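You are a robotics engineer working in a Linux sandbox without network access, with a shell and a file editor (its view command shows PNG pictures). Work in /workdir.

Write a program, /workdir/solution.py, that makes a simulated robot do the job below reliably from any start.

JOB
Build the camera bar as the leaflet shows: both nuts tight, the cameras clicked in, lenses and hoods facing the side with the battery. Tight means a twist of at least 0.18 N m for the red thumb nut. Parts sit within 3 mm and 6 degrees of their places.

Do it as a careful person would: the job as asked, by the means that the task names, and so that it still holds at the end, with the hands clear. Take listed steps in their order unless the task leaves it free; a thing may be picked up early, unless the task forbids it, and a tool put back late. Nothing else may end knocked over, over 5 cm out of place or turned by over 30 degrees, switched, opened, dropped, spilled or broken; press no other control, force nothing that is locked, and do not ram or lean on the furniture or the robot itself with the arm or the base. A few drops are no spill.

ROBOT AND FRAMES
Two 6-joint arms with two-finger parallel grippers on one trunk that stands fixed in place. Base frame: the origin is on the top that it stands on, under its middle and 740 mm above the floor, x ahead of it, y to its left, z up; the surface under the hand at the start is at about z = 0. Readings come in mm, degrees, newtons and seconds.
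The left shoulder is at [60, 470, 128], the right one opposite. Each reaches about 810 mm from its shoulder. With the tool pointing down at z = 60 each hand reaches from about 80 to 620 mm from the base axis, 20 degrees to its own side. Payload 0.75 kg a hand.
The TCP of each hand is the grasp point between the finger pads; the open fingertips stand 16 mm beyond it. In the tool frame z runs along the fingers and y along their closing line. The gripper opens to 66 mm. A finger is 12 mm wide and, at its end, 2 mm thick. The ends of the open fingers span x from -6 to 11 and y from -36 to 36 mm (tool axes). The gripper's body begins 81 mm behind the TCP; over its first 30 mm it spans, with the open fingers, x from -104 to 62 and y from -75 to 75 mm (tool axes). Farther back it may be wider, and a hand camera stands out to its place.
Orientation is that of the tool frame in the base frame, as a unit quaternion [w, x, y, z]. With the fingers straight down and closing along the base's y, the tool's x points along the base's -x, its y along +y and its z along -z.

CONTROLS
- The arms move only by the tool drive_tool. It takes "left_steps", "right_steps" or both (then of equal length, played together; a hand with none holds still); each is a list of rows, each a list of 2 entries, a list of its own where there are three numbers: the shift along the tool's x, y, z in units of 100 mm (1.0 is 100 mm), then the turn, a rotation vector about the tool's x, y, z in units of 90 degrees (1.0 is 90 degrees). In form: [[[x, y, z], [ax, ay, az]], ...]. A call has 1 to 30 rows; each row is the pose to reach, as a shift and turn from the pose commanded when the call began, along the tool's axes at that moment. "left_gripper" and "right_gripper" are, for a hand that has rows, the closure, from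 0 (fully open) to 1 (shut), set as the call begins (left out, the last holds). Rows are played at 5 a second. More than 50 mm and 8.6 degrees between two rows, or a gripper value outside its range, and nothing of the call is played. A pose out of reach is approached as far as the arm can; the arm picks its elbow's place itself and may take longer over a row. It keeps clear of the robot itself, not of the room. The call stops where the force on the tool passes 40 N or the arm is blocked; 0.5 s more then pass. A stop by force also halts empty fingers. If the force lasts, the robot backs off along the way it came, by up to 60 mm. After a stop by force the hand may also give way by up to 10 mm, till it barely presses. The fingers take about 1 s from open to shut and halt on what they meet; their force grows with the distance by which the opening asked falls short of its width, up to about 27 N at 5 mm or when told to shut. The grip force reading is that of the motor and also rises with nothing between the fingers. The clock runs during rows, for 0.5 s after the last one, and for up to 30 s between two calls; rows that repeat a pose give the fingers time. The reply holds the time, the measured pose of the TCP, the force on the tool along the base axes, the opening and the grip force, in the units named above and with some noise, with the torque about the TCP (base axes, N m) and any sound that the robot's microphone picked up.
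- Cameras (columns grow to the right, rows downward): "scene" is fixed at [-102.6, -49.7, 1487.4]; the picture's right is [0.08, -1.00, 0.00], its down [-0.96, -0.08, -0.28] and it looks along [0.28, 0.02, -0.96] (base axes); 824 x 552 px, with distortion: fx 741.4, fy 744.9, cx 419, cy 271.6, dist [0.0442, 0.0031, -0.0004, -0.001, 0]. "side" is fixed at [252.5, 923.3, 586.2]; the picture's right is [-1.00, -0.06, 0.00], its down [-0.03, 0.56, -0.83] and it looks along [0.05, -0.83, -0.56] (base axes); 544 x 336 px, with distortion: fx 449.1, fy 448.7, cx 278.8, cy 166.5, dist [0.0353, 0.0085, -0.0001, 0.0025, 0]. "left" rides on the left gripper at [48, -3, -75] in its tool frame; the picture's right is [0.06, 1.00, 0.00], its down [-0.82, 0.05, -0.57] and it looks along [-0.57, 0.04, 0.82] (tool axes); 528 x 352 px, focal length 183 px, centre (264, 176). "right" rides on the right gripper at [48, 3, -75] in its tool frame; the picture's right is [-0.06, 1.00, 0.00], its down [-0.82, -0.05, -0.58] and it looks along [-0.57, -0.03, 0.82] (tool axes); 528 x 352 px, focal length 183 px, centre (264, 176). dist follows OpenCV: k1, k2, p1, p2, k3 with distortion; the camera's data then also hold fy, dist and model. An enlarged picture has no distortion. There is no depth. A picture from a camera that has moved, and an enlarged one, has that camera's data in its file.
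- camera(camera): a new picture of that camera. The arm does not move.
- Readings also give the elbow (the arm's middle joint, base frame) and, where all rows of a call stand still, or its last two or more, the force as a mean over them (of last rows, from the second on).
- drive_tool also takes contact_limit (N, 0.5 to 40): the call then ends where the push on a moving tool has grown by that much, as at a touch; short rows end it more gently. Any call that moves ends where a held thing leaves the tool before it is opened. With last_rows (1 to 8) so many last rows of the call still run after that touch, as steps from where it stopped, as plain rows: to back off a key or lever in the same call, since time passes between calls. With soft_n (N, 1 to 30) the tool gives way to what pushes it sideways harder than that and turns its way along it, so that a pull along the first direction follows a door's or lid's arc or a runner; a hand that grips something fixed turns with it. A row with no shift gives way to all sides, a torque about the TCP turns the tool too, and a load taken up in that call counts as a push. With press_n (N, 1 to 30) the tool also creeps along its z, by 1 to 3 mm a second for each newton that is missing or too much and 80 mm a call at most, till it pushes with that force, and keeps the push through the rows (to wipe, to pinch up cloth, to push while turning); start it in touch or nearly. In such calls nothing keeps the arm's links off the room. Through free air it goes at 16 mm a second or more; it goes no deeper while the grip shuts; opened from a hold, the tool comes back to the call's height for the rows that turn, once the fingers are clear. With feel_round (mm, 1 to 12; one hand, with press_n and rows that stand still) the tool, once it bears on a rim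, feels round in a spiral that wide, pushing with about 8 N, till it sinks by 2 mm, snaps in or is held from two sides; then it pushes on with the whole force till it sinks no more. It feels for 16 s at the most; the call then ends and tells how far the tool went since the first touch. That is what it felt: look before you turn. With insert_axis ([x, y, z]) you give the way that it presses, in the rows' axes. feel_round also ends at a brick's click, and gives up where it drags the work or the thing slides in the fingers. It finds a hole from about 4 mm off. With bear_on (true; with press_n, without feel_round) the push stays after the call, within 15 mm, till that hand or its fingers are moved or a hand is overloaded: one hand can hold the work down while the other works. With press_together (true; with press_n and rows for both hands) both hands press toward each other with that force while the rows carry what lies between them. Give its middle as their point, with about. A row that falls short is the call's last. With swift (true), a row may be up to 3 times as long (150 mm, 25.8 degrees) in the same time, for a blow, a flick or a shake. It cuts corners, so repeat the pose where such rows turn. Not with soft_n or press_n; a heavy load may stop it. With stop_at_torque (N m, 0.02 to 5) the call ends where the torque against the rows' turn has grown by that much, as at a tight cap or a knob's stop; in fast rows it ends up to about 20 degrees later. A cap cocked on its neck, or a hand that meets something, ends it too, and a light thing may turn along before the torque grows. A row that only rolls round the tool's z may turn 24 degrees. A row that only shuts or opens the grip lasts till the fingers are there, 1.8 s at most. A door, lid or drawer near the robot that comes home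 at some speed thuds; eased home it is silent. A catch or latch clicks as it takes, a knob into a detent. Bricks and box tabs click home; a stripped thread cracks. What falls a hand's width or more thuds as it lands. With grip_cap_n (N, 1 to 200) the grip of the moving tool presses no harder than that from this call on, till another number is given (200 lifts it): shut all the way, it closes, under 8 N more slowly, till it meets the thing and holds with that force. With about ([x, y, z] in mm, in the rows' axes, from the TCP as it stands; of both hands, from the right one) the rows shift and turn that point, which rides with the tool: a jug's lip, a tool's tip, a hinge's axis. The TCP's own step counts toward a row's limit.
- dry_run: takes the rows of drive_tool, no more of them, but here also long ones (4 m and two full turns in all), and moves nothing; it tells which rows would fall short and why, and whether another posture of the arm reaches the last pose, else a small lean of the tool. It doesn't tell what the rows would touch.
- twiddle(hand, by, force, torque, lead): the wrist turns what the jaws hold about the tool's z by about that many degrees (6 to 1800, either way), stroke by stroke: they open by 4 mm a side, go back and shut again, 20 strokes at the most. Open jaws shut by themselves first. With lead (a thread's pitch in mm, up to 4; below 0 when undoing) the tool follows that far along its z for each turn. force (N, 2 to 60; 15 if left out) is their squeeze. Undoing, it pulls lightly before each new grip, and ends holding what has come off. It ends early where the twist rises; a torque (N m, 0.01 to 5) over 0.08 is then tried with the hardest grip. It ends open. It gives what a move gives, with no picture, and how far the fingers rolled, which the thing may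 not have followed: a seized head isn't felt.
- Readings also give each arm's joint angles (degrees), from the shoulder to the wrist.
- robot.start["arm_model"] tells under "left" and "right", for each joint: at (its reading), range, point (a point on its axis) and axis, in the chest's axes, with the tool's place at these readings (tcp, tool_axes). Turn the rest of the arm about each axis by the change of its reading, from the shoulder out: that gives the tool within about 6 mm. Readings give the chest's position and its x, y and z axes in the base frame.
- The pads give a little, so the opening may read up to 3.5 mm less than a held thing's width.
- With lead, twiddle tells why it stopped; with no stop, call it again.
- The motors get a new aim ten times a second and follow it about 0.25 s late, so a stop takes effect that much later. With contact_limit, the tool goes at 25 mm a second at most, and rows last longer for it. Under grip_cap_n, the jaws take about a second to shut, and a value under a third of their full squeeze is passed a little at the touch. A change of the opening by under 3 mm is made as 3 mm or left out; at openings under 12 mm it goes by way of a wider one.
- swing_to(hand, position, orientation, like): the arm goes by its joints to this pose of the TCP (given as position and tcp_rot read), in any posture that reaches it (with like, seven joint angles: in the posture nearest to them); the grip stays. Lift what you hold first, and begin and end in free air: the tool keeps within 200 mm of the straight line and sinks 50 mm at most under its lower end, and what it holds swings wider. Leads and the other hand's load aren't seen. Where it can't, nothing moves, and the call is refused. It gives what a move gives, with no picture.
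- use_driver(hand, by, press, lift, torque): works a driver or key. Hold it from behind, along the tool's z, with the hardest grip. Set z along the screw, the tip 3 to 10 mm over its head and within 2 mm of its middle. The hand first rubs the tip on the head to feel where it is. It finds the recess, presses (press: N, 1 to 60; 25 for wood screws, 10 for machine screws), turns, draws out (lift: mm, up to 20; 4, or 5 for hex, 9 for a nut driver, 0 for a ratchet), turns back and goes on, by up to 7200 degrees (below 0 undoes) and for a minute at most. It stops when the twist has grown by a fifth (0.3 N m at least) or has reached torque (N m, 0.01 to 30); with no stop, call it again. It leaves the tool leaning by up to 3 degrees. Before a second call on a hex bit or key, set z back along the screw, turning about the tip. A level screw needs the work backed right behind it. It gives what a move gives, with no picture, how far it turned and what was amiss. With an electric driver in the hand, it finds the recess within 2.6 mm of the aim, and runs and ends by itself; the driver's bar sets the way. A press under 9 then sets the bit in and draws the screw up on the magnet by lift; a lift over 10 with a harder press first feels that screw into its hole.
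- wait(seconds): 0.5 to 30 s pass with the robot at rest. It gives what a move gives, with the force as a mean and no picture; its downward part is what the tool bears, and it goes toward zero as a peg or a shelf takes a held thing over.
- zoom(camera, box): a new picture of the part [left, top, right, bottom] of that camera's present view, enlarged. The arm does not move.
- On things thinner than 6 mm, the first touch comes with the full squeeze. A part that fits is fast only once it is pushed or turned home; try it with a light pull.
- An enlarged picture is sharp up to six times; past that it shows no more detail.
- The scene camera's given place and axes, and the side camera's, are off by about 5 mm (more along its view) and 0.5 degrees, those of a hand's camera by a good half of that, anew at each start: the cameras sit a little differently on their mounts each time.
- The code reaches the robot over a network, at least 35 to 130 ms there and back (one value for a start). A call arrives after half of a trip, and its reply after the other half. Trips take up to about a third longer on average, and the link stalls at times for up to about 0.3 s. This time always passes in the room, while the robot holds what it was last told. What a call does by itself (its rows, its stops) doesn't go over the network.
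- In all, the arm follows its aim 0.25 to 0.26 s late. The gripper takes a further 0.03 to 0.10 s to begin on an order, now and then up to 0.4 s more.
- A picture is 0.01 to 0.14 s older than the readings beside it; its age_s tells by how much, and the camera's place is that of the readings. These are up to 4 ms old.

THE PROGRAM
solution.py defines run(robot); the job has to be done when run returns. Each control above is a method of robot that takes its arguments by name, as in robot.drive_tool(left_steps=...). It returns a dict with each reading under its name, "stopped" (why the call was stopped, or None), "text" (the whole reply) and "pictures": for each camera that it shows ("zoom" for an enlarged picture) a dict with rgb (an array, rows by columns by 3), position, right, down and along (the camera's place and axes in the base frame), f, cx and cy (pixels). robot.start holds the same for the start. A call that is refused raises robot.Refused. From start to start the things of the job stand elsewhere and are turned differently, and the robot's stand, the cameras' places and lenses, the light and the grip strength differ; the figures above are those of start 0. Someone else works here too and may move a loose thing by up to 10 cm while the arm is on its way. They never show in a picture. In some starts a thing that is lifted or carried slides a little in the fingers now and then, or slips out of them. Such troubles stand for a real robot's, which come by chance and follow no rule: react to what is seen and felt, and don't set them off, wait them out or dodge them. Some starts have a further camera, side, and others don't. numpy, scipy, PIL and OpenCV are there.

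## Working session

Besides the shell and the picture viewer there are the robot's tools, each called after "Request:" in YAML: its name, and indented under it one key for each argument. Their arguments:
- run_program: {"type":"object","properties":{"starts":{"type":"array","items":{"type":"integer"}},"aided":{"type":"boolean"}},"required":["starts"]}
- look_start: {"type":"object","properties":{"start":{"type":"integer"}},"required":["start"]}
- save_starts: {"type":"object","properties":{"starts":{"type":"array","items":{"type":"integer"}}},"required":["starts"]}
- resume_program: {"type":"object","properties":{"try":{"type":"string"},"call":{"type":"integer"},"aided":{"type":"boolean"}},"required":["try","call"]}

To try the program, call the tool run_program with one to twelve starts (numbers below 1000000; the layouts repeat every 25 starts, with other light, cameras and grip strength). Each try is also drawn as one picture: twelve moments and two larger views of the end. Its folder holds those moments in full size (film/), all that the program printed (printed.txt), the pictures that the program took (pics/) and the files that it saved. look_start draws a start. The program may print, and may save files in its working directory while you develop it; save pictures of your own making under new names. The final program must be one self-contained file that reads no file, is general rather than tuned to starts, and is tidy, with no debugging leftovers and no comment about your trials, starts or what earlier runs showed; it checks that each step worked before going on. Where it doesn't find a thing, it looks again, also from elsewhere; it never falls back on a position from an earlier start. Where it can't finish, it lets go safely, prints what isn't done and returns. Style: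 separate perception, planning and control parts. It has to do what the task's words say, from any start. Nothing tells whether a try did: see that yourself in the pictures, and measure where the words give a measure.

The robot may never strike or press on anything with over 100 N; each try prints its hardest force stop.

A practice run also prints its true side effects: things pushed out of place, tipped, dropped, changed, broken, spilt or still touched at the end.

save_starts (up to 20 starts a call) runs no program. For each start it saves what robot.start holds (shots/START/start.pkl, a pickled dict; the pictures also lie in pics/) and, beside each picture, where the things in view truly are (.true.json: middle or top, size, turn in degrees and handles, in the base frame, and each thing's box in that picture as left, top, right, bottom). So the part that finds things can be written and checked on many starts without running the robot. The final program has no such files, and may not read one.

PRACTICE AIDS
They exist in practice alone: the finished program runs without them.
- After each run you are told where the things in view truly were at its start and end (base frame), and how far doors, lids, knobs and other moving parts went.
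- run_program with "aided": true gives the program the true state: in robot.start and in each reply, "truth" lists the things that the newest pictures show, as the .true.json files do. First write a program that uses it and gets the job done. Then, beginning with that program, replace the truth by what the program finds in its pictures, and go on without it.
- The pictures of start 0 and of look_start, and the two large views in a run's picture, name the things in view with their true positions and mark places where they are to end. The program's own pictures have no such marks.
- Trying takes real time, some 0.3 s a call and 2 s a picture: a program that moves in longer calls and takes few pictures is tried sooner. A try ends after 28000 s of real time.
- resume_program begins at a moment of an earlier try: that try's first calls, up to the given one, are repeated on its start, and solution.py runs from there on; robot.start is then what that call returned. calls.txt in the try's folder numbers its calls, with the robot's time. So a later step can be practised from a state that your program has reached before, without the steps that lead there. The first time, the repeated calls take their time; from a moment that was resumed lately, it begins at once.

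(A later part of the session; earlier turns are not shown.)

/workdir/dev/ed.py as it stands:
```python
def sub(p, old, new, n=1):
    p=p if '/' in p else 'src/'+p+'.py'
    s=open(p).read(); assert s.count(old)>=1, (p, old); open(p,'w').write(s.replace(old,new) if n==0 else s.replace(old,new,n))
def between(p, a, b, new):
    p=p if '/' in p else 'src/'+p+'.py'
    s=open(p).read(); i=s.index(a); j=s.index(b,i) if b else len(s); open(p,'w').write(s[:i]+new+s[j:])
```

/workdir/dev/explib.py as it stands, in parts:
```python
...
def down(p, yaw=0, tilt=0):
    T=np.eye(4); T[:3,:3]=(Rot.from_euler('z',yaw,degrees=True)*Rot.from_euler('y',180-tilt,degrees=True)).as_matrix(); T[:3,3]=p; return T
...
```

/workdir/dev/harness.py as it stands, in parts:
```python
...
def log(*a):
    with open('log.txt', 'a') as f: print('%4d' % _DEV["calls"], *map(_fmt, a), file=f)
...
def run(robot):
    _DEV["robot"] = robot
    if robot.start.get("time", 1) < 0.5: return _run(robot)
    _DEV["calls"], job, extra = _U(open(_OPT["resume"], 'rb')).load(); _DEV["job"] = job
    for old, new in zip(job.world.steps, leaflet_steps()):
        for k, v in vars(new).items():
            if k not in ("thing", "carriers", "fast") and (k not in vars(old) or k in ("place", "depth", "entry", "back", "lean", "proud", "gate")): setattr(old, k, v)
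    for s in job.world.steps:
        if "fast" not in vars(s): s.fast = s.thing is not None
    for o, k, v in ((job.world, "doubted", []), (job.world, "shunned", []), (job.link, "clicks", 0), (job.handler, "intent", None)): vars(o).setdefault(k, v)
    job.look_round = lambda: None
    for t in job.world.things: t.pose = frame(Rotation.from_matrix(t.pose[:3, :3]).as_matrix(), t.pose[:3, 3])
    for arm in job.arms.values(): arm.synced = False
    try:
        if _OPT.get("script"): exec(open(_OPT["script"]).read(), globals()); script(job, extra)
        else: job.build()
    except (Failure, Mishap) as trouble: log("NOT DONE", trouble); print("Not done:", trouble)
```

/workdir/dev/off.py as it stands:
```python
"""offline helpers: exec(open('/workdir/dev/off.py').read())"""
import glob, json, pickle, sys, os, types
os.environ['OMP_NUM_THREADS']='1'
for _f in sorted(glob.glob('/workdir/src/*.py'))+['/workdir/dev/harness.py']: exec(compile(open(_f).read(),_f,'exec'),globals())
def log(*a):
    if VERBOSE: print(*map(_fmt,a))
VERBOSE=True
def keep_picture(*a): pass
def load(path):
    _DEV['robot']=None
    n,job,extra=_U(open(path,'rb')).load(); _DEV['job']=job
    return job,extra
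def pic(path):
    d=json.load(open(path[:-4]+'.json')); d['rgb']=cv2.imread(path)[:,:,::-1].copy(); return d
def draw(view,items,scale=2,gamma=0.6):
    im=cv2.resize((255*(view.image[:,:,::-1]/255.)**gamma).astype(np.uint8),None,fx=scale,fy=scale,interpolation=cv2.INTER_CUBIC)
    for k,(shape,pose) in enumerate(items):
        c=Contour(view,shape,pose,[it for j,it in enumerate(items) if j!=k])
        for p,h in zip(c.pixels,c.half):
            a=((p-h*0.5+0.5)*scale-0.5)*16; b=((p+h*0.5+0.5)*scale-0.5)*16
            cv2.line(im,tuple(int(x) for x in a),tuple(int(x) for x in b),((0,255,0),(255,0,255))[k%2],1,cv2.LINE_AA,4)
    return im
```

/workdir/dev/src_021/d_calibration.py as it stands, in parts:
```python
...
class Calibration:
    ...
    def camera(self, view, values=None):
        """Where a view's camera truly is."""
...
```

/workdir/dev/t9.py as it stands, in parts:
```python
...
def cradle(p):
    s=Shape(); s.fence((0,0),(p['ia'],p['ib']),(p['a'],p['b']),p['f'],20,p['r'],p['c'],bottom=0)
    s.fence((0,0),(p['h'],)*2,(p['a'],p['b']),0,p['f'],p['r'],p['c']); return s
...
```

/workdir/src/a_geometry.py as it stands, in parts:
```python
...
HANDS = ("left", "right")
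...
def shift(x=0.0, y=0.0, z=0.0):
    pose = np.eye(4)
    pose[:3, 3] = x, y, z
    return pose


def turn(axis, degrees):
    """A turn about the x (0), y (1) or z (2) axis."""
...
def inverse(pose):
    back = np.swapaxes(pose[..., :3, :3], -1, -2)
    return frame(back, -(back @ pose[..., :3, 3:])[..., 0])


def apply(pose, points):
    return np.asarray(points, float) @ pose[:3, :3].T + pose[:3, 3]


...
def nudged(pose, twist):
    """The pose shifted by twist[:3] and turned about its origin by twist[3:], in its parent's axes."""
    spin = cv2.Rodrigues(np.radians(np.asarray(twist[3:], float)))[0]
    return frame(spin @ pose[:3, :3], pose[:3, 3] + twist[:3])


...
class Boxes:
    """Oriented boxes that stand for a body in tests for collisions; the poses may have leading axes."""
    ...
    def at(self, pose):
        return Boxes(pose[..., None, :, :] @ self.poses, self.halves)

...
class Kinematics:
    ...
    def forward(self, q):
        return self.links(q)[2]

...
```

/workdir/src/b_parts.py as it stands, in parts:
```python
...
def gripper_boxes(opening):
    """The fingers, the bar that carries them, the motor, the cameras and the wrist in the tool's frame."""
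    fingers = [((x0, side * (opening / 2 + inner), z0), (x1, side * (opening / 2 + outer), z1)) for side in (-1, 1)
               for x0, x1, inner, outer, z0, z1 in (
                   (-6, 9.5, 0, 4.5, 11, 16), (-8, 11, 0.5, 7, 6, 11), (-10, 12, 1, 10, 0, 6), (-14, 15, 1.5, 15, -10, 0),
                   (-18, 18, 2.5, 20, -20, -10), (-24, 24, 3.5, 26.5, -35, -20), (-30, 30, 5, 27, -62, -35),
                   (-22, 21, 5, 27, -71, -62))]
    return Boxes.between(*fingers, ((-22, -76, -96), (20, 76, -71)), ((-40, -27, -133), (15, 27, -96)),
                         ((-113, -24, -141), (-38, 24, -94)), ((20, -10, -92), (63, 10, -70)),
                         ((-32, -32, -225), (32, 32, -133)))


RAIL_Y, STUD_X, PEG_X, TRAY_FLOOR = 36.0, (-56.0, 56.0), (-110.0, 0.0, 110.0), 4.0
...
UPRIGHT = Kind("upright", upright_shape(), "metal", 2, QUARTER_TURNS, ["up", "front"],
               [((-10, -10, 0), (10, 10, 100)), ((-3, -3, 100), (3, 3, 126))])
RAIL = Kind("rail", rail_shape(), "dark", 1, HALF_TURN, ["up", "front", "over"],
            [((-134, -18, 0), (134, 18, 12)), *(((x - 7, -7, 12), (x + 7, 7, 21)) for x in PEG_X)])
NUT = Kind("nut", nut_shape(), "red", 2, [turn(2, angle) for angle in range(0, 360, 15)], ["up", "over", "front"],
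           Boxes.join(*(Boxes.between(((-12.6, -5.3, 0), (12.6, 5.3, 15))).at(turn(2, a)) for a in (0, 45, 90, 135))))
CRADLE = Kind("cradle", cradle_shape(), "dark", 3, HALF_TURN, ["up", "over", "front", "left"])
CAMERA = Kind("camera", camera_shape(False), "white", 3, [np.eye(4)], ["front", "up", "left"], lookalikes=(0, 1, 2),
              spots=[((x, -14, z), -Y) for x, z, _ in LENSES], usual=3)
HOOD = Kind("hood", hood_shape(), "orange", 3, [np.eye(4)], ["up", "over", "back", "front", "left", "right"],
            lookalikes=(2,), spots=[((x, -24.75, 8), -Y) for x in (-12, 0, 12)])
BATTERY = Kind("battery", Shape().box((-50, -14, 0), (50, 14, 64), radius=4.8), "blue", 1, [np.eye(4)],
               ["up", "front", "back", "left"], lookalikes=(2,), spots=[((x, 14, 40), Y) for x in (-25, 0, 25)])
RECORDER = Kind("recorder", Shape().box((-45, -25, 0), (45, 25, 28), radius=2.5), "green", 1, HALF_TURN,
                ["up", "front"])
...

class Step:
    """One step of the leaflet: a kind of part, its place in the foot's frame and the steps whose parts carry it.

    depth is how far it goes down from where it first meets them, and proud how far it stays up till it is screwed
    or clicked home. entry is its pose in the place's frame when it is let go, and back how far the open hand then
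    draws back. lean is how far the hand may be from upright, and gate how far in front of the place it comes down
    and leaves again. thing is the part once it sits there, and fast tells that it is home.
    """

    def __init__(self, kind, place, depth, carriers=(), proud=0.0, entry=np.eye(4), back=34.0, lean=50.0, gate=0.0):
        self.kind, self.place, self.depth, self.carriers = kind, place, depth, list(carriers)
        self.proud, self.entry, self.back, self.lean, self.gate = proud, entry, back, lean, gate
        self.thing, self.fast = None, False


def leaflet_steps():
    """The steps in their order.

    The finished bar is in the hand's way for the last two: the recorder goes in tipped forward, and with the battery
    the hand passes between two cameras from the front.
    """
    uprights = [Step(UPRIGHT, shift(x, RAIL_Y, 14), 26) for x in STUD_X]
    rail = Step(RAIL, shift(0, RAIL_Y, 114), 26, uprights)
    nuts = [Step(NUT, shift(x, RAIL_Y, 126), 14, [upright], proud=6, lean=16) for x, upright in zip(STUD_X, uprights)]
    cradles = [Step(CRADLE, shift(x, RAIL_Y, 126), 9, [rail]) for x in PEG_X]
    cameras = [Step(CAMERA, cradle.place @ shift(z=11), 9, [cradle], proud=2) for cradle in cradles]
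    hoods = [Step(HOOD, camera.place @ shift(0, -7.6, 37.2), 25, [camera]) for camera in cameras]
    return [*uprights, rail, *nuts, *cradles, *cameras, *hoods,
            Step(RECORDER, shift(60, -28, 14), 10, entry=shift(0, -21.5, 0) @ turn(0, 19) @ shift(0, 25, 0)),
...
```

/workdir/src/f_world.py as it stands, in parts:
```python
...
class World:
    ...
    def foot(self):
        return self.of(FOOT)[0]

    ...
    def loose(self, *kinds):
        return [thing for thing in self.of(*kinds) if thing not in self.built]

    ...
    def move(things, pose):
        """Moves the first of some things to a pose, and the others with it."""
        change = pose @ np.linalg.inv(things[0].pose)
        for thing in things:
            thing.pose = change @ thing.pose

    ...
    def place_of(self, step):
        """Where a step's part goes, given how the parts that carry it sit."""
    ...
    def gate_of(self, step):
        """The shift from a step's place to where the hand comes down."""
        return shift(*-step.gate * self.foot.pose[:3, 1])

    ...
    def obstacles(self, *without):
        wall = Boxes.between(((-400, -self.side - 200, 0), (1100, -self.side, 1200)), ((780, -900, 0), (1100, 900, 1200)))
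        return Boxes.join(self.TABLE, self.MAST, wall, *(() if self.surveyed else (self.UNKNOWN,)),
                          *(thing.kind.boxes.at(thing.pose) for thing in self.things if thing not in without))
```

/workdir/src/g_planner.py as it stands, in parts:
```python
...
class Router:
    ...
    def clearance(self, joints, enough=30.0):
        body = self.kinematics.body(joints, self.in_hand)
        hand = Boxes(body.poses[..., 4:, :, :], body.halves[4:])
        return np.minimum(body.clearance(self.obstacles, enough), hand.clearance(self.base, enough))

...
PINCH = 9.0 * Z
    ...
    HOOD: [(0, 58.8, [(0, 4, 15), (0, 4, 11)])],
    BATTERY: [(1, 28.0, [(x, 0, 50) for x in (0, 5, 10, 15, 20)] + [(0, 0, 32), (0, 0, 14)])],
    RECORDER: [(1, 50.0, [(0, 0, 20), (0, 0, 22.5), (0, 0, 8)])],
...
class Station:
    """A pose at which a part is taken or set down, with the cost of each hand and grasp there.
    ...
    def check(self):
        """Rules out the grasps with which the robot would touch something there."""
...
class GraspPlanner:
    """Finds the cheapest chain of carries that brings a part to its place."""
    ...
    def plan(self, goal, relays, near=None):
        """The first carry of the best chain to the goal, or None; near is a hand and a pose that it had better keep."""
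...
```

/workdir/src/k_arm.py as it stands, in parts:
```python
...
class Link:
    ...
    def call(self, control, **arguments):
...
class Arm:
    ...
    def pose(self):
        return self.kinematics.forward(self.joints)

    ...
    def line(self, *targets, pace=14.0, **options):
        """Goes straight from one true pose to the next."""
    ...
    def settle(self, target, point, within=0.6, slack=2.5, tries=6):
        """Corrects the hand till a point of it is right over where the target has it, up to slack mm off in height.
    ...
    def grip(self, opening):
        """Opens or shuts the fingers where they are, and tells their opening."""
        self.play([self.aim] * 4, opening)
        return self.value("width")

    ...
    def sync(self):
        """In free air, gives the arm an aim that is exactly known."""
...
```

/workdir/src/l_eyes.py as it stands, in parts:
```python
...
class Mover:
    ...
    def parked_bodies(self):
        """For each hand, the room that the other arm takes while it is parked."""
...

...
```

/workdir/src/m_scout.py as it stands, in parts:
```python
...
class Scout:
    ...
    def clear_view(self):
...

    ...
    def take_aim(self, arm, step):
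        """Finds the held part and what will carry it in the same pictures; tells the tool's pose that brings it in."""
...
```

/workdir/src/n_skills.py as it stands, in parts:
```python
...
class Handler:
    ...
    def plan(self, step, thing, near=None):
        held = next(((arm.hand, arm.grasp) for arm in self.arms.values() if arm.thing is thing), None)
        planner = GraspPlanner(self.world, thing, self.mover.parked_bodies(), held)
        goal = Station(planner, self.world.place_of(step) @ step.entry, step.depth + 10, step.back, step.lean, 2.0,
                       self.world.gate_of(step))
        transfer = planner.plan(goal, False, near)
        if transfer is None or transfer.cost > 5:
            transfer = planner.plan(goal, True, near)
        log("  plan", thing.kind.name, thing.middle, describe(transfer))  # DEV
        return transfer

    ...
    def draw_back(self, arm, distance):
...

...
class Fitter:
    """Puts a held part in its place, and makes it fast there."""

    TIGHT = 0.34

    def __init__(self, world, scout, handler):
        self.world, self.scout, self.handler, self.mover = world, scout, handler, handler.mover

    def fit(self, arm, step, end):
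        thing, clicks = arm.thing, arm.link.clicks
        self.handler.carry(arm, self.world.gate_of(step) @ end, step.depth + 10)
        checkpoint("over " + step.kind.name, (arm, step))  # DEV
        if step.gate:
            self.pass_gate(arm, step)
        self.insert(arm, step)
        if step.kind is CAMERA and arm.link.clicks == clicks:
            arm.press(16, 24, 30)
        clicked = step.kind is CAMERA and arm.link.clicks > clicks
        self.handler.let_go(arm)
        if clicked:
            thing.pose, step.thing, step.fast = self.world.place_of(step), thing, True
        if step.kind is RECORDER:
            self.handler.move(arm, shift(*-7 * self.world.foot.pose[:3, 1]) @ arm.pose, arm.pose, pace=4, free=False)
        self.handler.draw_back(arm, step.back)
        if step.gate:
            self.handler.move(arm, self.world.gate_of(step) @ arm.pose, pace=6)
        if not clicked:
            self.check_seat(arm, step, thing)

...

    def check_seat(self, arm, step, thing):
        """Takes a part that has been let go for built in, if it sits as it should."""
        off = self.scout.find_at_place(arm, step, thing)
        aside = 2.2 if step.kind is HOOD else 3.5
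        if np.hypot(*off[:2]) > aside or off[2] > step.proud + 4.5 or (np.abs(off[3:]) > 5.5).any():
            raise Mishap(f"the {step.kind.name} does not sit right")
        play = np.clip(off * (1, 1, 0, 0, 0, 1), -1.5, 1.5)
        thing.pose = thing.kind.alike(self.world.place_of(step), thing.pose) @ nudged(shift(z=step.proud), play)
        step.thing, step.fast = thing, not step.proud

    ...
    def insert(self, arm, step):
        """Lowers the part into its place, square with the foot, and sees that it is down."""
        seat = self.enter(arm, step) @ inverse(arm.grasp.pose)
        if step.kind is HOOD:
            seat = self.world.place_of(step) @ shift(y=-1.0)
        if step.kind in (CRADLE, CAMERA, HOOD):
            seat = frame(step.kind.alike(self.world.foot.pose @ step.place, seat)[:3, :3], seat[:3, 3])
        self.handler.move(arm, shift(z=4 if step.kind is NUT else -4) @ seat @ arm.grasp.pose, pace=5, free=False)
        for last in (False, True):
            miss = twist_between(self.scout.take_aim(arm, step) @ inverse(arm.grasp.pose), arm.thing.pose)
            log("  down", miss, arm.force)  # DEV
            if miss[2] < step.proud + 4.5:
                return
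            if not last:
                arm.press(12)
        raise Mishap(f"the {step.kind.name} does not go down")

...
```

View /workdir/runs/026_start3/film.png

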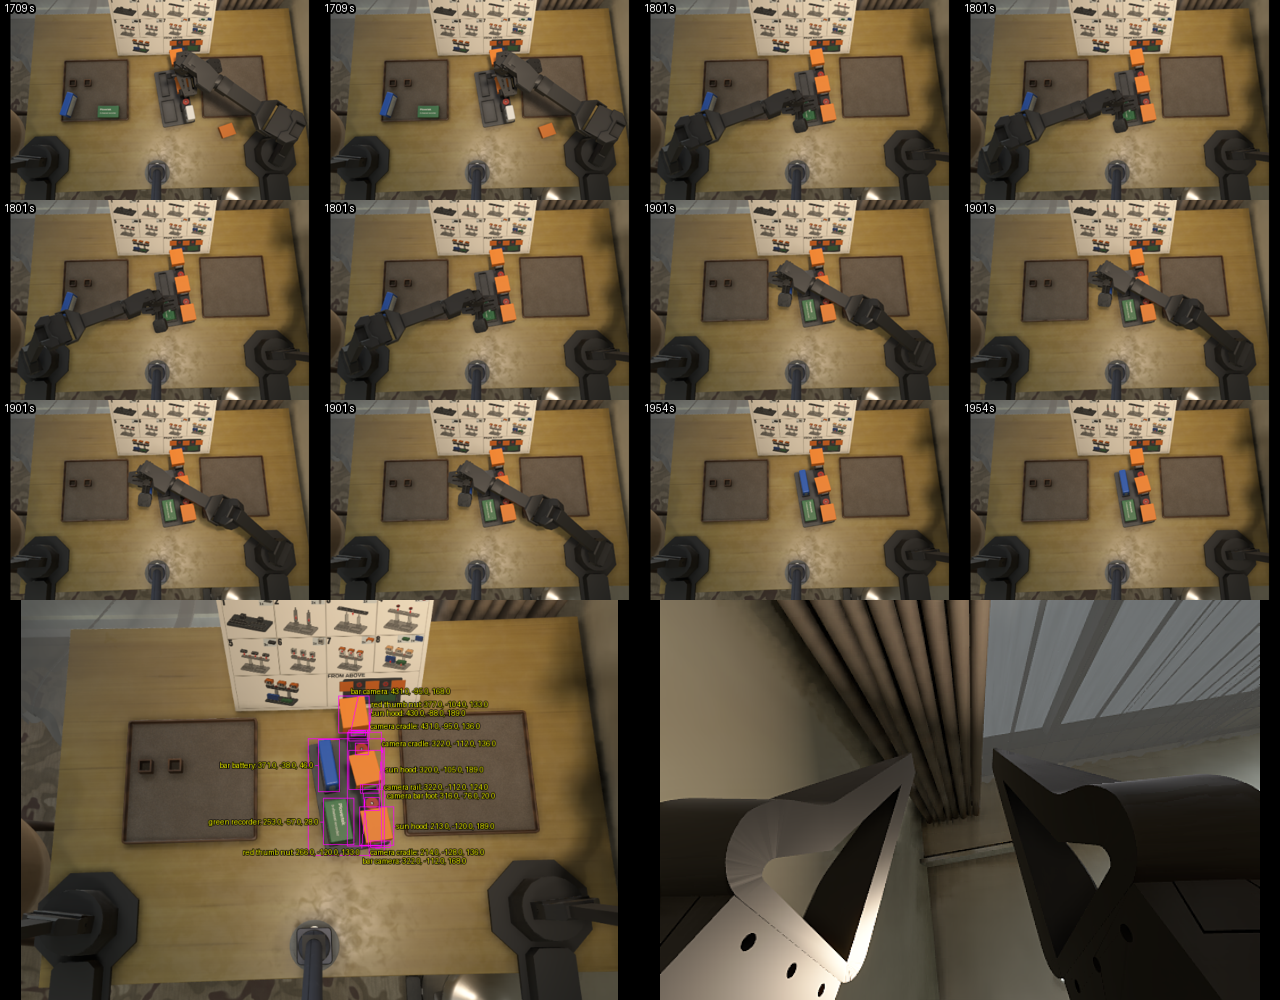

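```bash
cd /workdir && f=$(ls shots/3/pics/*scene.true.json shots/3/*scene*.true.json 2>/dev/null | head -1); python3 -c "
import json,sys
d=json.load(open('$f')); print(type(d)); 
d=d if isinstance(d,list) else d.get('things',d)
for t in d[:3]: print(t)"; cat dev/build.sh; ls dev; cat dev/show.sh
```

```text
<class 'dict'>
{'name': 'camera bar foot', 'centre': [316.0, -76.0, 20.0], 'size': [250.0, 132.0, 40.0], 'yaw': -172.0, 'tilt': 0, 'foot_top_z': [0.0, 40.0], 'box': [405, 188, 504, 352]}
{'name': 'upright', 'centre': [390.0, 365.0, 67.0], 'size': [20.0, 20.0, 126.0], 'yaw': -90.0, 'tilt': 0, 'foot_top_z': [4.0, 130.0], 'box': [144, 206, 178, 235]}
{'name': 'upright', 'centre': [390.0, 300.0, 67.0], 'size': [20.0, 20.0, 126.0], 'yaw': -90.0, 'tilt': 0, 'foot_top_z': [4.0, 130.0], 'box': [189, 204, 219, 235]}
#!/bin/bash
# build.sh [json options] : development build ; build.sh final : without the DEV lines
cd /workdir
if [ "$1" = final ]; then cat src/*.py | grep -v '# DEV$' > solution.py
else echo "${1:-{\}}" > dev/options.json; cat src/*.py dev/harness.py > solution.py; fi
python3 -m py_compile solution.py && wc -l solution.py
a.txt
b.txt
build.sh
calib.pkl
calvals.pkl
data.py
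e1.py
e2.py
e3.py
e4.py
e5.py
e6.py
ed.py
explib.py
harness.py
lagfit.py
mont.py
mosaics.pkl
off.py
options.json
parts0.py
replies.py
rows0.pkl
rows31.pkl
s1.py
s2.py
s3.py
s4.py
s5.py
s6.py
show.sh
src_021
t1.py
t10.py
t11.py
t12.py
t13.py
t14.py
t15.py
t16.py
t17.py
t18.py
t19.py
t2.py
t20.py
t21.py
t22.py
t23.py
t24.py
t25.py
t26.py
t27.py
t3.py
t4.py
t5.py
t5b.py
t6.py
t7.py
t8.py
t9.py
util.py
world0.pkl
world26.pkl
world27.pkl
world28.pkl
world29.pkl
world30.pkl
world31.pkl
world32.pkl
world33.pkl
world34.pkl
world35.pkl
world36.pkl
#!/bin/bash
# dev/show.sh [run prefix] [lines]
d=$(ls -d /workdir/runs/${1:-}* | tail -1); echo $d
grep -v -E "neighbour|found|spots|travel|settle|  red |  foot |carrier 0.00${3:+|$3}" $d/log.txt | sed 's/; the commanded pose is now the measured one//; s/stopped in row/row/' | cut -c1-170 | tail -${2:-70}
```

```bash
cd /workdir && cat > dev/s7.py <<'E'
def script(job, extra):
    arm, step = extra
    w = job.world
    def tell(tag):
        r = job.link.call("camera", camera="scene")
        P = inverse(w.foot.pose) @ arm.pose
        log(tag, P[:3, 3], 'bar', apply(P, (0, 76, -85)), apply(P, (0, -76, -85)), 'F', w.foot.pose[:3, :3].T @ arm.force,
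            [(t['name'][:7], t['centre'][:2], t['yaw']) for t in r.get("truth", []) if ('hood' in t['name'] or 'cradle' in t['name']) and t['centre'][0] > 280])
    arm.sync()
    F = w.foot.pose[:3, :3]
    for _ in range(2):
        tool = shift(*F @ (4, 0, 0)) @ shift(z=step.depth + 8) @ job.scout.take_aim(arm, step)
        arm.settle(w.gate_of(step) @ tool, -80 * Z)
    tell('front')
    for y in (-45, -35, -25, -15, -5, 0):
        arm.line(shift(*F @ (0, y, 0)) @ tool, pace=5)
        tell('in %d' % y)
    for x in (2, 4, 6, 8, 10, 0, -2, -4, -6, -8, -10, 0):
        arm.line(shift(*F @ (x, 0, 0)) @ tool, pace=5, free=False)
        tell('side %d' % x)
E
dev/build.sh '{"resume":"/workdir/runs/026_start3/state/935.pkl","script":"/workdir/dev/s7.py"}'
```

```text
2678 solution.py
```

Request:
resume_program:
  try: "026_start3"
  call: 935
  aided: true

```text
start 3: the program ran to its end; ended at 1957 s after 48 calls; force stops 0; side effects: cb battery is still touched; cb hood1 is still touched; cb hood2 is still touched; picture: runs/027_start3/film.png
truly, at the start (base frame, mm): camera bar foot middle [316.0, -76.0, 20.0], turned -172.0 degrees; upright middle [390.0, 365.0, 67.0], turned -90.0 degrees; upright middle [390.0, 300.0, 67.0], turned -90.0 degrees; camera rail middle [462.0, 265.0, 15.0], turned -90.0 degrees; camera cradle middle [126.0, 46.0, 10.0], turned -82.0 degrees; sun hood middle [163.0, -299.0, 14.0], turned 107.0 degrees; camera cradle middle [435.0, -457.0, 14.0], turned -168.0 degrees; sun hood middle [365.0, -345.0, 18.0], turned -90.0 degrees; camera cradle middle [73.0, -250.0, 10.0], turned -146.0 degrees; sun hood middle [271.0, -358.0, 18.0], turned 166.0 degrees; bar battery middle [287.0, 370.0, 36.0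], turned -106.0 degrees; green recorder middle [256.0, 204.0, 18.0], turned -92.0 degrees; red thumb nut middle [355.0, 213.0, 12.0], turned -161.0 degrees; red thumb nut middle [214.0, 452.0, 8.0], turned -39.0 degrees; bar camera middle [560.0, -419.0, 14.0], turned -134.0 degrees; bar camera middle [454.0, -309.0, 18.0], turned -21.0 degrees
truly, at the end (base frame, mm): camera bar foot middle [316.0, -76.0, 20.0], turned -172.0 degrees; upright middle [266.0, -120.0, 77.0], turned -174.0 degrees; upright middle [377.0, -104.0, 77.0], turned 96.0 degrees; camera rail middle [322.0, -112.0, 124.0], turned 9.0 degrees; camera cradle middle [431.0, -96.0, 137.0], turned 7.0 degrees; sun hood middle [213.0, -121.0, 189.0], turned -172.0 degrees; camera cradle middle [214.0, -129.0, 136.0], turned 8.0 degrees; sun hood middle [432.0, -89.0, 189.0], turned -173.0 degrees; camera cradle middle [322.0, -112.0, 137.0], turned 11.0 degrees; sun hood middle [318.0, -106.0, 191.0], turned -168.0 degrees; bar battery middle [369.0, -38.0, 65.0], turned -82.0 degrees; green recorder middle [253.0, -57.0, 28.0], turned -172.0 degrees; red thumb nut middle [377.0, -104.0, 133.0], turned 84.0 degrees; red thumb nut middle [266.0, -120.0, 133.0], turned 7.0 degrees; bar camera middle [432.0, -95.0, 169.0], turned -173.0 degrees; bar camera middle [321.0, -112.0, 169.0], turned -169.0 degrees
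```

```bash
cd /workdir && grep -v 'settle\|refine' runs/027_start3/log.txt | sed "s/'sun hoo'/H/g; s/'camera '/C/g; s/\.0//g" | cut -c1-260
```

```text
 938   held 0.86 63.46 [0.34 0.11 -0.18 -0.11 0.29 0.18]
 938   build 0.80 2275 [0.5 -0.3 -0.2 -0.1 01 -0.11]
 946   held 0.86 61.99 [-03 09 04 -0.1 02 0]
 946   build 0.81 242.91 [-0.32 0.26 0 01 03 -04]
 947 front [-55.15 -84.16 92.16] bar [-56.95 -8.29 177.25] [-55.25 -160.28 1775] F [-0.73 -0.84 -5.99] [(C, [431, -95], 9), (H, [429, -88], -172), (C, [322, -112], 9), (H, [321, -104], -172)]
 949 in -45 [-55.37 -75.41 86.39] bar [-57.39 0.19 171.72] [-56.16 -151.81 1713] F [-11.4 -14.64 -1.29] [(C, [431, -95], 9), (H, [429, -88], -172), (C, [322, -112], 9), (H, [321, -104], -172)]
 951 in -35 [-552 -64.84 85.72] bar [-56.32 11.35 170.54] [-55.64 -140.65 170.89] F [-10.81 -142 -1.69] [(C, [431, -95], 9), (H, [429, -88], -172), (C, [322, -112], 9), (H, [321, -104], -172)]
 953 in -25 [-53.34 -54.65 87.24] bar [-55.55 21.59 171.99] [-53.78 -130.4 172.46] F [-9.79 -11.14 -2.41] [(C, [431, -95], 9), (H, [429, -88], -172), (C, [322, -112], 9), (H, [321, -104], -172)]
 955 in -15 [-55.51 -44.57 88.73] bar [-57.37 31.82 173.35] [-55.93 -120.17 1749] F [-95 -10.94 -2.62] [(C, [431, -95], 9), (H, [430, -88], -172), (C, [322, -112], 9), (H, [320, -105], -171)]
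 957 in -5 [-55.44 -35.32 87.75] bar [-56.87 40.91 172.53] [-557 -1118 172.96] F [-9.5 -11.28 -2.61] [(C, [431, -96], 8), (H, [431, -90], -172), (C, [322, -113], 9), (H, [319, -109], -171)]
 959 in 0 [-54.85 -30.89 88.72] bar [-56.73 45.35 173.49] [-54.71 -106.64 173.95] F [-9.82 -125 -31] [(C, [431, -95], 6), (H, [431, -89], -175), (C, [322, -113], 9), (H, [319, -110], -171)]
 961 side 2 [-53.28 -30.79 88.85] bar [-54.97 45.52 173.55] [-53.21 -106.46 174.14] F [-10.31 -10.56 -2.22] [(C, [431, -95], 6), (H, [431, -89], -174), (C, [321, -112], 9), (H, [316, -108], -171)]
 963 side 4 [-51.49 -30.41 89.62] bar [-539 45.92 174.31] [-51.47 -1067 174.93] F [-9.66 -10.25 -2.62] [(C, [431, -95], 6), (H, [431, -89], -174), (C, [321, -112], 9), (H, [314, -108], -170)]
 965 side 6 [-49.79 -29.53 88.83] bar [-51.37 46.77 173.55] [-49.8 -105.22 174.11] F [-7.48 -8.45 -3.63] [(C, [431, -95], 6), (H, [431, -89], -174), (C, [321, -112], 10), (H, [312, -108], -168)]
 967 side 8 [-47.68 -29.42 89.72] bar [-49.21 46.88 174.44] [-47.7 -105.11 174.99] F [-7.76 -8.3 -2.74] [(C, [431, -95], 6), (H, [431, -88], -174), (C, [320, -112], 10), (H, [309, -108], -167)]
 969 side 10 [-46.66 -29.91 89.26] bar [-48.19 46.44 173.93] [-46.54 -105.55 174.58] F [-8.7 -9.89 -3.52] [(C, [431, -95], 6), (H, [431, -88], -174), (C, [320, -112], 12), (H, [308, -108], -166)]
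 971 side 0 [-54.2 -29.6 86.33] bar [-56.22 46.65 1718] [-54.38 -105.34 171.56] F [9.32 8.63 -47] [(C, [431, -95], 6), (H, [431, -88], -174), (C, [320, -112], 13), (H, [307, -108], -167)]
 973 side -2 [-55.3 -30.14 86.28] bar [-57.17 45.47 171.6] [-56.75 -106.52 170.92] F [10.57 9.56 -5.18] [(C, [431, -95], 7), (H, [432, -87], -175), (C, [320, -112], 13), (H, [307, -107], -167)]
 975 side -4 [-57.83 -31.82 90.14] bar [-59.55 44.59 174.76] [-57.63 -107.4 175.51] F [-13 -4.33 -5.17] [(C, [431, -95], 7), (H, [435, -88], -174), (C, [322, -112], 11), (H, [320, -106], -169)]
 977 side -6 [-58.86 -30.67 87.71] bar [-61 45.45 172.58] [-58.88 -106.53 172.84] F [91 7.17 -2.66] [(C, [432, -95], 8), (H, [436, -88], -174), (C, [322, -112], 11), (H, [320, -105], -169)]
 979 side -8 [-59.85 -30.82 86.56] bar [-61.8 44.81 171.86] [-60.72 -107.18 171.23] F [11.1 9.79 -4.28] [(C, [432, -95], 8), (H, [437, -87], -174), (C, [322, -112], 11), (H, [320, -105], -169)]
 981 side -10 [-64.38 -28.34 89.42] bar [-66.16 47.52 174.53] [-64.47 -104.48 174.3] F [-0.6 -1.37 -5.99] [(C, [433, -95], 7), (H, [443, -88], -173), (C, [322, -112], 11), (H, [320, -105], -169)]
 983 side 0 [-55.84 -29.92 903] bar [-57.32 46.42 174.71] [-55.93 -105.57 175.35] F [-10.37 -10.25 -2.62] [(C, [431, -96], 7), (H, [432, -89], -173), (C, [322, -112], 11), (H, [318, -106], -168)]
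```

```bash
cd /workdir && export OMP_NUM_THREADS=1 && cat dev/ed.py && cat > /tmp/e.py <<'E'
exec(open('dev/ed.py').read())
sub('b_parts', """    return Boxes.between(*fingers, ((-22, -76, -96), (20, 76, -71)), ((-40, -27, -133), (15, 27, -96)),
                         ((-113, -24, -141), (-38, 24, -94)), ((20, -10, -92), (63, 10, -70)),
                         ((-32, -32, -225), (32, 32, -133)))""",
"""    return Boxes.between(*fingers, ((-22, -76, -96), (20, 76, -71)), ((-30, -54, -116), (26, 54, -80)),
                         ((-40, -38, -133), (28, 38, -85)), ((-113, -24, -141), (-38, 24, -94)),
                         ((20, -10, -92), (63, 10, -70)), ((-32, -32, -225), (32, 32, -133)))""")
between('b_parts', 'class Step:', None, '''class Step:
    """One step of the leaflet: a kind of part, its place in the foot's frame and the steps whose parts carry it.

    depth is how far it goes down from where it first meets them, and proud how far it stays up till it is screwed
    or clicked home. entry is its pose in the place's frame when it is let go, and snug how far it is drawn to the
    front, against a wall, on its way down. lean is how far the hand may be from upright, and gate how far in front
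    of the place it comes down and leaves again. thing is the part once it sits there, and fast tells that it is home.
    """

    def __init__(self, kind, place, depth, carriers=(), proud=0.0, entry=np.eye(4), snug=0.0, lean=50.0, gate=0.0):
        self.kind, self.place, self.depth, self.carriers = kind, place, depth, list(carriers)
        self.proud, self.entry, self.snug, self.lean, self.gate = proud, entry, snug, lean, gate
        self.thing, self.fast = None, False


def leaflet_steps():
    """The steps in their order. The finished bar is in the hand's way for the last two, which go in tipped forward."""
    uprights = [Step(UPRIGHT, shift(x, RAIL_Y, 14), 26) for x in STUD_X]
    rail = Step(RAIL, shift(0, RAIL_Y, 114), 26, uprights)
    nuts = [Step(NUT, shift(x, RAIL_Y, 126), 14, [upright], proud=6, lean=16) for x, upright in zip(STUD_X, uprights)]
    cradles = [Step(CRADLE, shift(x, RAIL_Y, 126), 9, [rail]) for x in PEG_X]
    cameras = [Step(CAMERA, cradle.place @ shift(z=11), 9, [cradle], proud=2) for cradle in cradles]
    hoods = [Step(HOOD, camera.place @ shift(0, -7.6, 37.2), 25, [camera], snug=1) for camera in cameras]
    recorder = Step(RECORDER, shift(60, -28, 14), 10, entry=shift(y=-21.5) @ turn(0, 19) @ shift(y=25))
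    battery = Step(BATTERY, shift(-60, -30, 14), 12, entry=shift(0, -11.5, 1.8) @ turn(0, 14) @ shift(y=14),
                   snug=3.5, lean=62, gate=30)
    return [*uprights, rail, *nuts, *cradles, *cameras, *hoods, recorder, battery]
''')
sub('g_planner', "for x in (0, 5, 10, 15, 20)]", "for x in (5, 0, 10, 15, 20)]")
sub('n_skills', "step.depth + 10, step.back, step.lean, 2.0,", "step.depth + 10, Fitter.BACK, step.lean, 2.0,")
sub('n_skills', "    TIGHT = 0.34\n", "    TIGHT, BACK = 0.34, 34.0\n")
sub('n_skills', """        self.handler.draw_back(arm, step.back)
""", """        if step.kind is BATTERY:
            arm.grip(56.0)
        self.handler.draw_back(arm, self.BACK)
""")
sub('n_skills', """        if step.kind is HOOD:
            seat = self.world.place_of(step) @ shift(y=-1.0)
""", """        if step.snug:
            seat = self.world.place_of(step) @ shift(y=-step.snug) @ step.entry
            self.handler.move(arm, shift(z=step.depth - 4) @ seat @ arm.grasp.pose, pace=4, free=False)
""")
E
python3 /tmp/e.py; sed -i 's/k in ("place", "depth", "entry", "back", "lean", "proud", "gate")/k in ("place", "depth", "entry", "snug", "lean", "proud", "gate")/' dev/harness.py
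cat > /tmp/t.py <<'E'
exec(open('/workdir/dev/off.py').read())
job,_=load('/workdir/runs/025_start3/state/892.pkl')
w=job.world
w.shunned=[]
for old,new in zip(w.steps,leaflet_steps()):
    for k in ("place", "depth", "entry", "snug", "lean", "proud", "gate"): setattr(old,k,getattr(new,k))
step=w.steps[-1]; thing=w.loose(BATTERY)[0]
planner=GraspPlanner(w,thing,job.mover.parked_bodies())
goal=Station(planner,w.place_of(step)@step.entry,step.depth+10,34,step.lean,2.0,w.gate_of(step)); goal.check()
b=goal.best+planner.own
for k in np.argsort(b)[:8]:
    h,g=divmod(k,len(planner.grasps)); G=planner.grasps[g]
    tool=goal.poses[0]@G.pose
    print(HANDS[h],round(b[k],2),apply(G.pose,PINCH).round(1),G.pose[:3,2].round(2),G.pose[:3,0].round(2),[round(float(gripper_boxes(op).at(shift(z=dz)@tool).clearance(w.obstacles(thing))),1) for dz,op in ((22,28),(0,28),(0,56))])
job.handler.plan(step,thing)
E
python3 /tmp/t.py
```

```text
def sub(p, old, new, n=1):
    p=p if '/' in p else 'src/'+p+'.py'
    s=open(p).read(); assert s.count(old)>=1, (p, old); open(p,'w').write(s.replace(old,new) if n==0 else s.replace(old,new,n))
def between(p, a, b, new):
    p=p if '/' in p else 'src/'+p+'.py'
    s=open(p).read(); i=s.index(a); j=s.index(b,i) if b else len(s); open(p,'w').write(s[:i]+new+s[j:])
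left 0.6 [ 5.  0. 50.] [ 0.  0. -1.] [1. 0. 0.] [4.9, 4.9, 4.9]
left 0.89 [ 5.  0. 50.] [ 0.  0. -1.] [-1.  0. -0.] [2.9, 2.9, 2.9]
left 1.27 [ 0.  0. 50.] [ 0.  0. -1.] [-1.  0. -0.] [1.9, 1.9, 1.9]
left 1.56 [10.  0. 50.] [ 0.09  0.   -1.  ] [-1.    0.   -0.09] [3.3, 2.9, 2.9]
left 1.58 [ 0.  0. 32.] [ 0.  0. -1.] [-1.  0. -0.] [1.9, 1.3, 1.3]
left 2.06 [15.  0. 50.] [ 0.09  0.   -1.  ] [1.   0.   0.09] [1.9, 2.9, 2.9]
right inf [ 0.  0. 14.] [-0.37  0.    0.93] [0.93 0.   0.37] [-89.3, -86.3, -86.3]
right inf [ 0.  0. 14.] [-0.37  0.    0.93] [-0.93  0.   -0.37] [-92.8, -87.1, -87.1]
  plan battery [281.79 370.34 35.98] left cost 0.8 last tilt 0/14 end [367 -40 19] w 28
```

```bash
cd /workdir && grep -n "snug\|BACK" src/*.py | cut -c1-150 && dev/build.sh '{"resume":"/workdir/runs/025_start3/state/892.pkl"}'
```

```text
src/b_parts.py:190:    or clicked home. entry is its pose in the place's frame when it is let go, and snug how far it is drawn to the
src/b_parts.py:195:    def __init__(self, kind, place, depth, carriers=(), proud=0.0, entry=np.eye(4), snug=0.0, lean=50.0, gate=0.0):
src/b_parts.py:197:        self.proud, self.entry, self.snug, self.lean, self.gate = proud, entry, snug, lean, gate
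src/b_parts.py:208:    hoods = [Step(HOOD, camera.place @ shift(0, -7.6, 37.2), 25, [camera], snug=1) for camera in cameras]
src/b_parts.py:211:                   snug=3.5, lean=62, gate=30)
src/n_skills.py:17:        goal = Station(planner, self.world.place_of(step) @ step.entry, step.depth + 10, Fitter.BACK, step.lean, 2.0,
src/n_skills.py:164:    TIGHT, BACK = 0.34, 34.0
src/n_skills.py:186:        self.handler.draw_back(arm, self.BACK)
src/n_skills.py:255:        if step.snug:
src/n_skills.py:256:            seat = self.world.place_of(step) @ shift(y=-step.snug) @ step.entry
src/n_skills.py:312:            snug = arm.follow([stroke[1:] - stroke[0] + arm.joints], 48.0, free=False, stop_at_torque=0.12)
src/n_skills.py:313:            log("  turned", arm.value("width"), twist_between(arm.kinematics.forward(stroke[0]), arm.pose), snug)  # DEV
src/n_skills.py:314:            self.wind_back(arm, stroke, len(stroke) // 2 - 1 if snug else 0, opening)
src/n_skills.py:315:            if snug:
2678 solution.py
```

Request:
resume_program:
  try: "025_start3"
  call: 892

```text
start 3: the program ran to its end; ended at 2350 s after 364 calls; force stops 0; side effects: none; picture: runs/028_start3/film.png
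truly, at the start (base frame, mm): camera bar foot middle [316.0, -76.0, 20.0], turned -172.0 degrees; upright middle [390.0, 365.0, 67.0], turned -90.0 degrees; upright middle [390.0, 300.0, 67.0], turned -90.0 degrees; camera rail middle [462.0, 265.0, 15.0], turned -90.0 degrees; camera cradle middle [126.0, 46.0, 10.0], turned -82.0 degrees; sun hood middle [163.0, -299.0, 14.0], turned 107.0 degrees; camera cradle middle [435.0, -457.0, 14.0], turned -168.0 degrees; sun hood middle [365.0, -345.0, 18.0], turned -90.0 degrees; camera cradle middle [73.0, -250.0, 10.0], turned -146.0 degrees; sun hood middle [271.0, -358.0, 18.0], turned 166.0 degrees; bar battery middle [287.0, 370.0, 36.0], turned -106.0 degrees; green recorder middle [256.0, 204.0, 18.0], turned -92.0 degrees; red thumb nut middle [355.0, 213.0, 12.0], turned -161.0 degrees; red thumb nut middle [214.0, 452.0, 8.0], turned -39.0 degrees; bar camera middle [560.0, -419.0, 14.0], turned -134.0 degrees; bar camera middle [454.0, -309.0, 18.0], turned -21.0 degrees
truly, at the end (base frame, mm): camera bar foot middle [316.0, -76.0, 20.0], turned -172.0 degrees; upright middle [266.0, -120.0, 77.0], turned -174.0 degrees; upright middle [377.0, -104.0, 77.0], turned 96.0 degrees; camera rail middle [322.0, -112.0, 124.0], turned 9.0 degrees; camera cradle middle [431.0, -95.0, 136.0], turned 7.0 degrees; sun hood middle [213.0, -121.0, 189.0], turned -172.0 degrees; camera cradle middle [214.0, -128.0, 136.0], turned 8.0 degrees; sun hood middle [431.0, -88.0, 189.0], turned -174.0 degrees; camera cradle middle [322.0, -112.0, 136.0], turned 9.0 degrees; sun hood middle [321.0, -104.0, 189.0], turned -172.0 degrees; bar battery middle [371.0, -31.0, 50.0], turned -82.0 degrees; green recorder middle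 [253.0, -57.0, 28.0], turned -172.0 degrees; red thumb nut middle [377.0, -104.0, 133.0], turned 85.0 degrees; red thumb nut middle [266.0, -120.0, 133.0], turned 7.0 degrees; bar camera middle [431.0, -95.0, 168.0], turned -173.0 degrees; bar camera middle [322.0, -112.0, 168.0], turned -171.0 degrees
Mishap: the battery does not sit right.
Mishap: the battery does not sit right.
Mishap: the battery does not sit right.
Mishap: the battery does not sit right.
Mishap: the battery does not sit right.
Mishap: the battery does not sit right.
Mishap: the battery does not sit right.
Not done: no try has worked
```

```bash
cd /workdir && dev/show.sh 028 400 'refine|review' | head -90; ls runs/028_start3/dbg | head -30
```

```text
/workdir/runs/028_start3
 892 == checkpoint battery sim 1823 s, real 0 s, cpu 0 s
 892   plan battery [281.79 370.34 35.98] left cost 0.8 last tilt 0/14 end [367 -40 19] w 28
 896   inspect battery 0.86 79.39 [0.35 -0.56 1.66 0.04 0.15 0.06]
 896   plan battery [282.22 369.76 37.66] left cost 1.0 last tilt 0/14 end [367 -40 19] w 28
 899   inspect battery 0.86 84.11 [-0.29 0.26 0.99 0.13 0.4 0.02]
 902   grip 27.60 28.00 [0.33 -0.5 0.55 -0.08 -0.21 -0.09]
 905   held 0.85 58.60 [-0.99 0.08 -0.41 -0.07 -0.42 0.04]
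 907   shown 0.85 [-0.51 4.55 -5.1 -0.25 -0.46 -0.18]
 907   plan battery [349.33 275.94 423.34] left cost 0.6 last tilt -/14 end [367 -40 19] w 28
 908 == checkpoint over battery sim 1852 s, real 26 s, cpu 3 s
 910   held 0.85 54.36 [0.24 -0.28 0.35 -0 0.12 0.14]
 910   build 0.80 200.47 [0.37 -0.83 -0.03 0.09 0.42 -0.08]
 918   held 0.85 56.95 [0.07 0.01 -0.04 0.03 0.1 0.03]
 918   build 0.81 204.09 [-0.15 -0.22 0.09 -0.03 -0.02 0]
 924   gate [4.44 -12.2]
 927   held 0.85 56.18 [-0.19 0.02 0.19 0.04 -0.2 -0.11]
 927   build 0.72 167.19 [-0.19 0.52 1.17 0.65 0.39 0.09]
 927   line up 0.93 0.33
 933   landed [0 0] [-0.32 1.18 -7.18] [2.8 -2 0.6]
 937   held 0.85 59.39 [-0.07 -0.03 -0.02 0 -0.06 0.05]
 937   build 0.81 154.25 [-0.21 -0.14 -0.48 -0.56 -0.36 -0.08]
 937   down [-0.24 -0.03 0.19 -0.16 -0.02 -0.02] [10 -14.9 -1.1]
 943   build 0.76 294.08 [-0.01 0.57 0.75 0.35 0.09 -0.09]
 943   seat 0.82 40.02 [0.34 1.61 3.97 13.22 0.3 0.02]
 943 MISHAP the battery does not sit right
 955 == checkpoint battery sim 1911 s, real 97 s, cpu 10 s
 955   plan battery [365.32 -32.61 49.69] left cost 1.4 last tilt 13/14 end [367 -39 19] w 28
 958   inspect battery 0.85 74.90 [-0.04 0.45 0.08 -0 0.04 0.01]
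 958   plan battery [365.31 -32.15 49.77] left cost 1.4 last tilt 13/14 end [367 -39 19] w 28
 961   inspect battery 0.85 75.29 [0.25 -0.16 -0.17 -0.02 -0.06 -0.01]
 965   grip 28.30 28.00 [3.13 -2.09 4.56 -0.77 -0.25 0.49]
 968   held 0.85 60.09 [-0.67 0.11 2.11 -0.61 -0.03 -0.03]
 968   plan battery [365.88 -35.21 73.55] left cost 1.4 last tilt -/15 end [367 -39 19] w 28
 969 == checkpoint over battery sim 1937 s, real 124 s, cpu 13 s
 971   held 0.85 58.40 [0.24 0.09 0.15 -0.09 0.23 0.18]
 971   build 0.82 212.86 [-0.36 -0.97 0.39 0.36 0.31 -0.37]
 977   held 0.85 57.81 [0.04 0.06 -0.06 -0.07 0.03 -0]
 977   build 0.80 213.90 [0 -0.15 0.07 -0.04 0.02 -0.03]
 977   gate [2.37 -12.2]
 980   held 0.85 61.90 [0.12 0.1 -0.06 -0.15 0.08 -0.08]
 980   build 0.81 173.98 [0.12 0.1 -0.46 -0.18 -0.21 -0.21]
 980   line up 1.22 0.67
 984   landed [0 0] [-0.01 -0.46 -0.65] [7.3 -11 -1]
 985   landed [0 0] [-1.11 -0.34 -8.42] [2.4 -2.3 0.4]
 989   held 0.85 59.35 [-0.11 0.34 0.74 0.05 -0.09 -0.18]
 989   build 0.74 162.51 [-0.28 -0.01 0.02 0.07 0.21 0.26]
 989   down [-0.25 0.18 -0.01 -0.7 -0.15 -0.1] [-0.5 -2.1 12]
 995   build 0.74 301.20 [0.36 -0.1 0.21 -0.04 -0.14 -0.05]
 995   seat 0.82 43.85 [0.08 1.36 4.93 13.75 0.12 -0.01]
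 995 MISHAP the battery does not sit right
1006 == checkpoint battery sim 1986 s, real 188 s, cpu 19 s
1006   plan battery [365.93 -32.08 49.79] left cost 1.4 last tilt 13/14 end [367 -39 19] w 28
1009   inspect battery 0.86 84.21 [-0.55 1.05 0.5 0 0.19 0.12]
1009   plan battery [365.47 -31.04 50.3] left cost 1.4 last tilt 13/14 end [367 -39 19] w 28
1012   inspect battery 0.86 85.12 [-0.1 0.03 -0.21 -0.03 0.11 -0.05]
1014   grip 27.60 28.00 [-0.84 -0.53 -0.08 -0.2 -0.13 -0.12]
1017   held 0.85 60.42 [-1.13 0 -0.35 -0.16 0.26 0.01]
1018 == checkpoint over battery sim 2008 s, real 209 s, cpu 22 s
1020   held 0.85 54.95 [0.27 -0.02 -0.22 0.03 0.33 0.21]
1020   build 0.82 192.72 [-0.11 -0.55 -0.6 0.37 -0.25 -0.34]
1026   held 0.86 58.36 [0.04 -0.08 0.02 0.04 0.03 0.05]
1026   build 0.83 179.54 [-0.25 0.11 0.16 -0.02 0.05 -0.01]
1026   gate [3.97 -12.2]
1029   held 0.85 64.50 [-0.23 -0.11 0.27 0.04 -0.26 -0.11]
1029   build 0.74 154.30 [-0.07 0.21 0.19 -0.17 0.11 -0.06]
1029   line up 2.10 1.06
1037   landed [0 0] [-0.66 -0.1 -5] [3.1 -4.5 -4.2]
1041   held 0.85 69.96 [-0.13 -0.17 0.08 0.18 -0.12 -0.08]
1041   build 0.79 144.95 [0.08 0.2 0.02 0.16 0.01 -0.08]
1041   down [0.32 0.91 0.01 -0.51 -0.1 0.14] [-0.1 -2.2 13.2]
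1047   build 0.75 312.19 [0.04 -0.52 -0.27 -0.02 0.01 0.06]
1047   seat 0.81 47.40 [-0.06 0.62 5.89 14.1 -0.06 -0.03]
1047 MISHAP the battery does not sit right
1058 == checkpoint battery sim 2058 s, real 266 s, cpu 28 s
1058   plan battery [365.88 -30.77 50.37] left cost 1.7 last tilt 14/14 end [367 -39 19] w 28
1061   inspect battery 0.85 79.85 [0.22 -0.62 -0.06 -0.01 -0.01 0.07]
1061   plan battery [366.08 -31.39 50.31] left cost 1.8 last tilt 14/14 end [367 -39 19] w 28
1064   inspect battery 0.86 84.05 [0.36 0.22 -0.3 -0.02 -0.17 0.06]
1068   grip 27.60 28.00 [-0.38 -0.6 -2.5 -0.2 -0.12 -0.01]
1071   held 0.85 59.39 [-0.16 -0.03 -0.31 0.14 -0.13 -0.11]
1072 == checkpoint over battery sim 2083 s, real 288 s, cpu 30 s
1074   held 0.84 50.95 [0.1 -0.08 0.05 0.1 0.14 0.16]
1074   build 0.81 191.97 [-0.42 -1.52 0.03 0.31 0.6 -0.25]
1080   held 0.84 50.70 [0.06 -0.07 -0.09 0.03 0.11 -0.02]
1080   build 0.83 201.96 [0.04 -0.07 0.19 0.03 -0.08 0.08]
1081   gate [3.8 -12.2]
1084   held 0.85 57.65 [-0.08 0.04 0.13 0.02 -0.17 -0.17]
1084   build 0.80 173.07 [0.05 0.46 -0.15 -0.19 -0.13 -0.18]
1084   line up 0.33 0.70
0896_see.jpg
0899_see.jpg
0905_held.jpg
0907_show.jpg
0910_aim.jpg
0918_aim.jpg
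0927_aim.jpg
0937_aim.jpg
0943_seat.jpg
0958_see.jpg
0961_see.jpg
0968_held.jpg
0971_aim.jpg
0977_aim.jpg
0980_aim.jpg
0989_aim.jpg
0995_seat.jpg
1009_see.jpg
1012_see.jpg
1017_held.jpg
1020_aim.jpg
1026_aim.jpg
1029_aim.jpg
1041_aim.jpg
1047_seat.jpg
1061_see.jpg
1064_see.jpg
1071_held.jpg
1074_aim.jpg
1080_aim.jpg
```

```bash
cd /workdir && export OMP_NUM_THREADS=1 && cat > /tmp/e.py <<'E'
exec(open('dev/ed.py').read())
sub('b_parts', "battery = Step(BATTERY, shift(-60, -30, 14), 12, entry=shift(0, -11.5, 1.8) @ turn(0, 14) @ shift(y=14),",
 "battery = Step(BATTERY, shift(-60, -30, 14), 10, entry=shift(0, -11.5, 4) @ turn(0, 14) @ shift(y=14),")
sub('n_skills', """        if step.kind is RECORDER:
            self.handler.move(arm, shift(*-7 * self.world.foot.pose[:3, 1]) @ arm.pose, arm.pose, pace=4, free=False)
        if step.kind is BATTERY:
            arm.grip(56.0)
""", """        self.lay_flat(arm, step.kind)
""")
sub('n_skills', """    def check_seat(""", '''    def lay_flat(self, arm, kind):
        """Nudges a part that has been let go tipped forward, so that it sinks into its pocket."""
        along, back = self.world.foot.pose[:3, :2].T
        if kind is RECORDER:
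            self.handler.move(arm, shift(*-7 * back) @ arm.pose, arm.pose, pace=4, free=False)
        if kind is BATTERY:
            swung = nudged(arm.pose @ shift(z=-85), np.r_[0, 0, 0, 6.5 * along]) @ shift(z=85)
            self.handler.move(arm, swung, pace=4, free=False)
            arm.grip(58.0)

    def check_seat(''')
sub('n_skills', "shift(z=4 if step.kind is NUT else -4) @ seat", "shift(z={NUT: 4, BATTERY: 0}.get(step.kind, -4)) @ seat")
E
python3 /tmp/e.py; dev/build.sh '{"resume":"/workdir/runs/028_start3/state/908.pkl","script":"/workdir/dev/s8.py"}'; cat > dev/s8.py <<'E'
def script(job, extra):
    arm, step = extra
    job.fitter.fit(arm, step, job.world.place_of(step) @ step.entry)
    job.scout.clear_view()
E
```

```text
2685 solution.py
```

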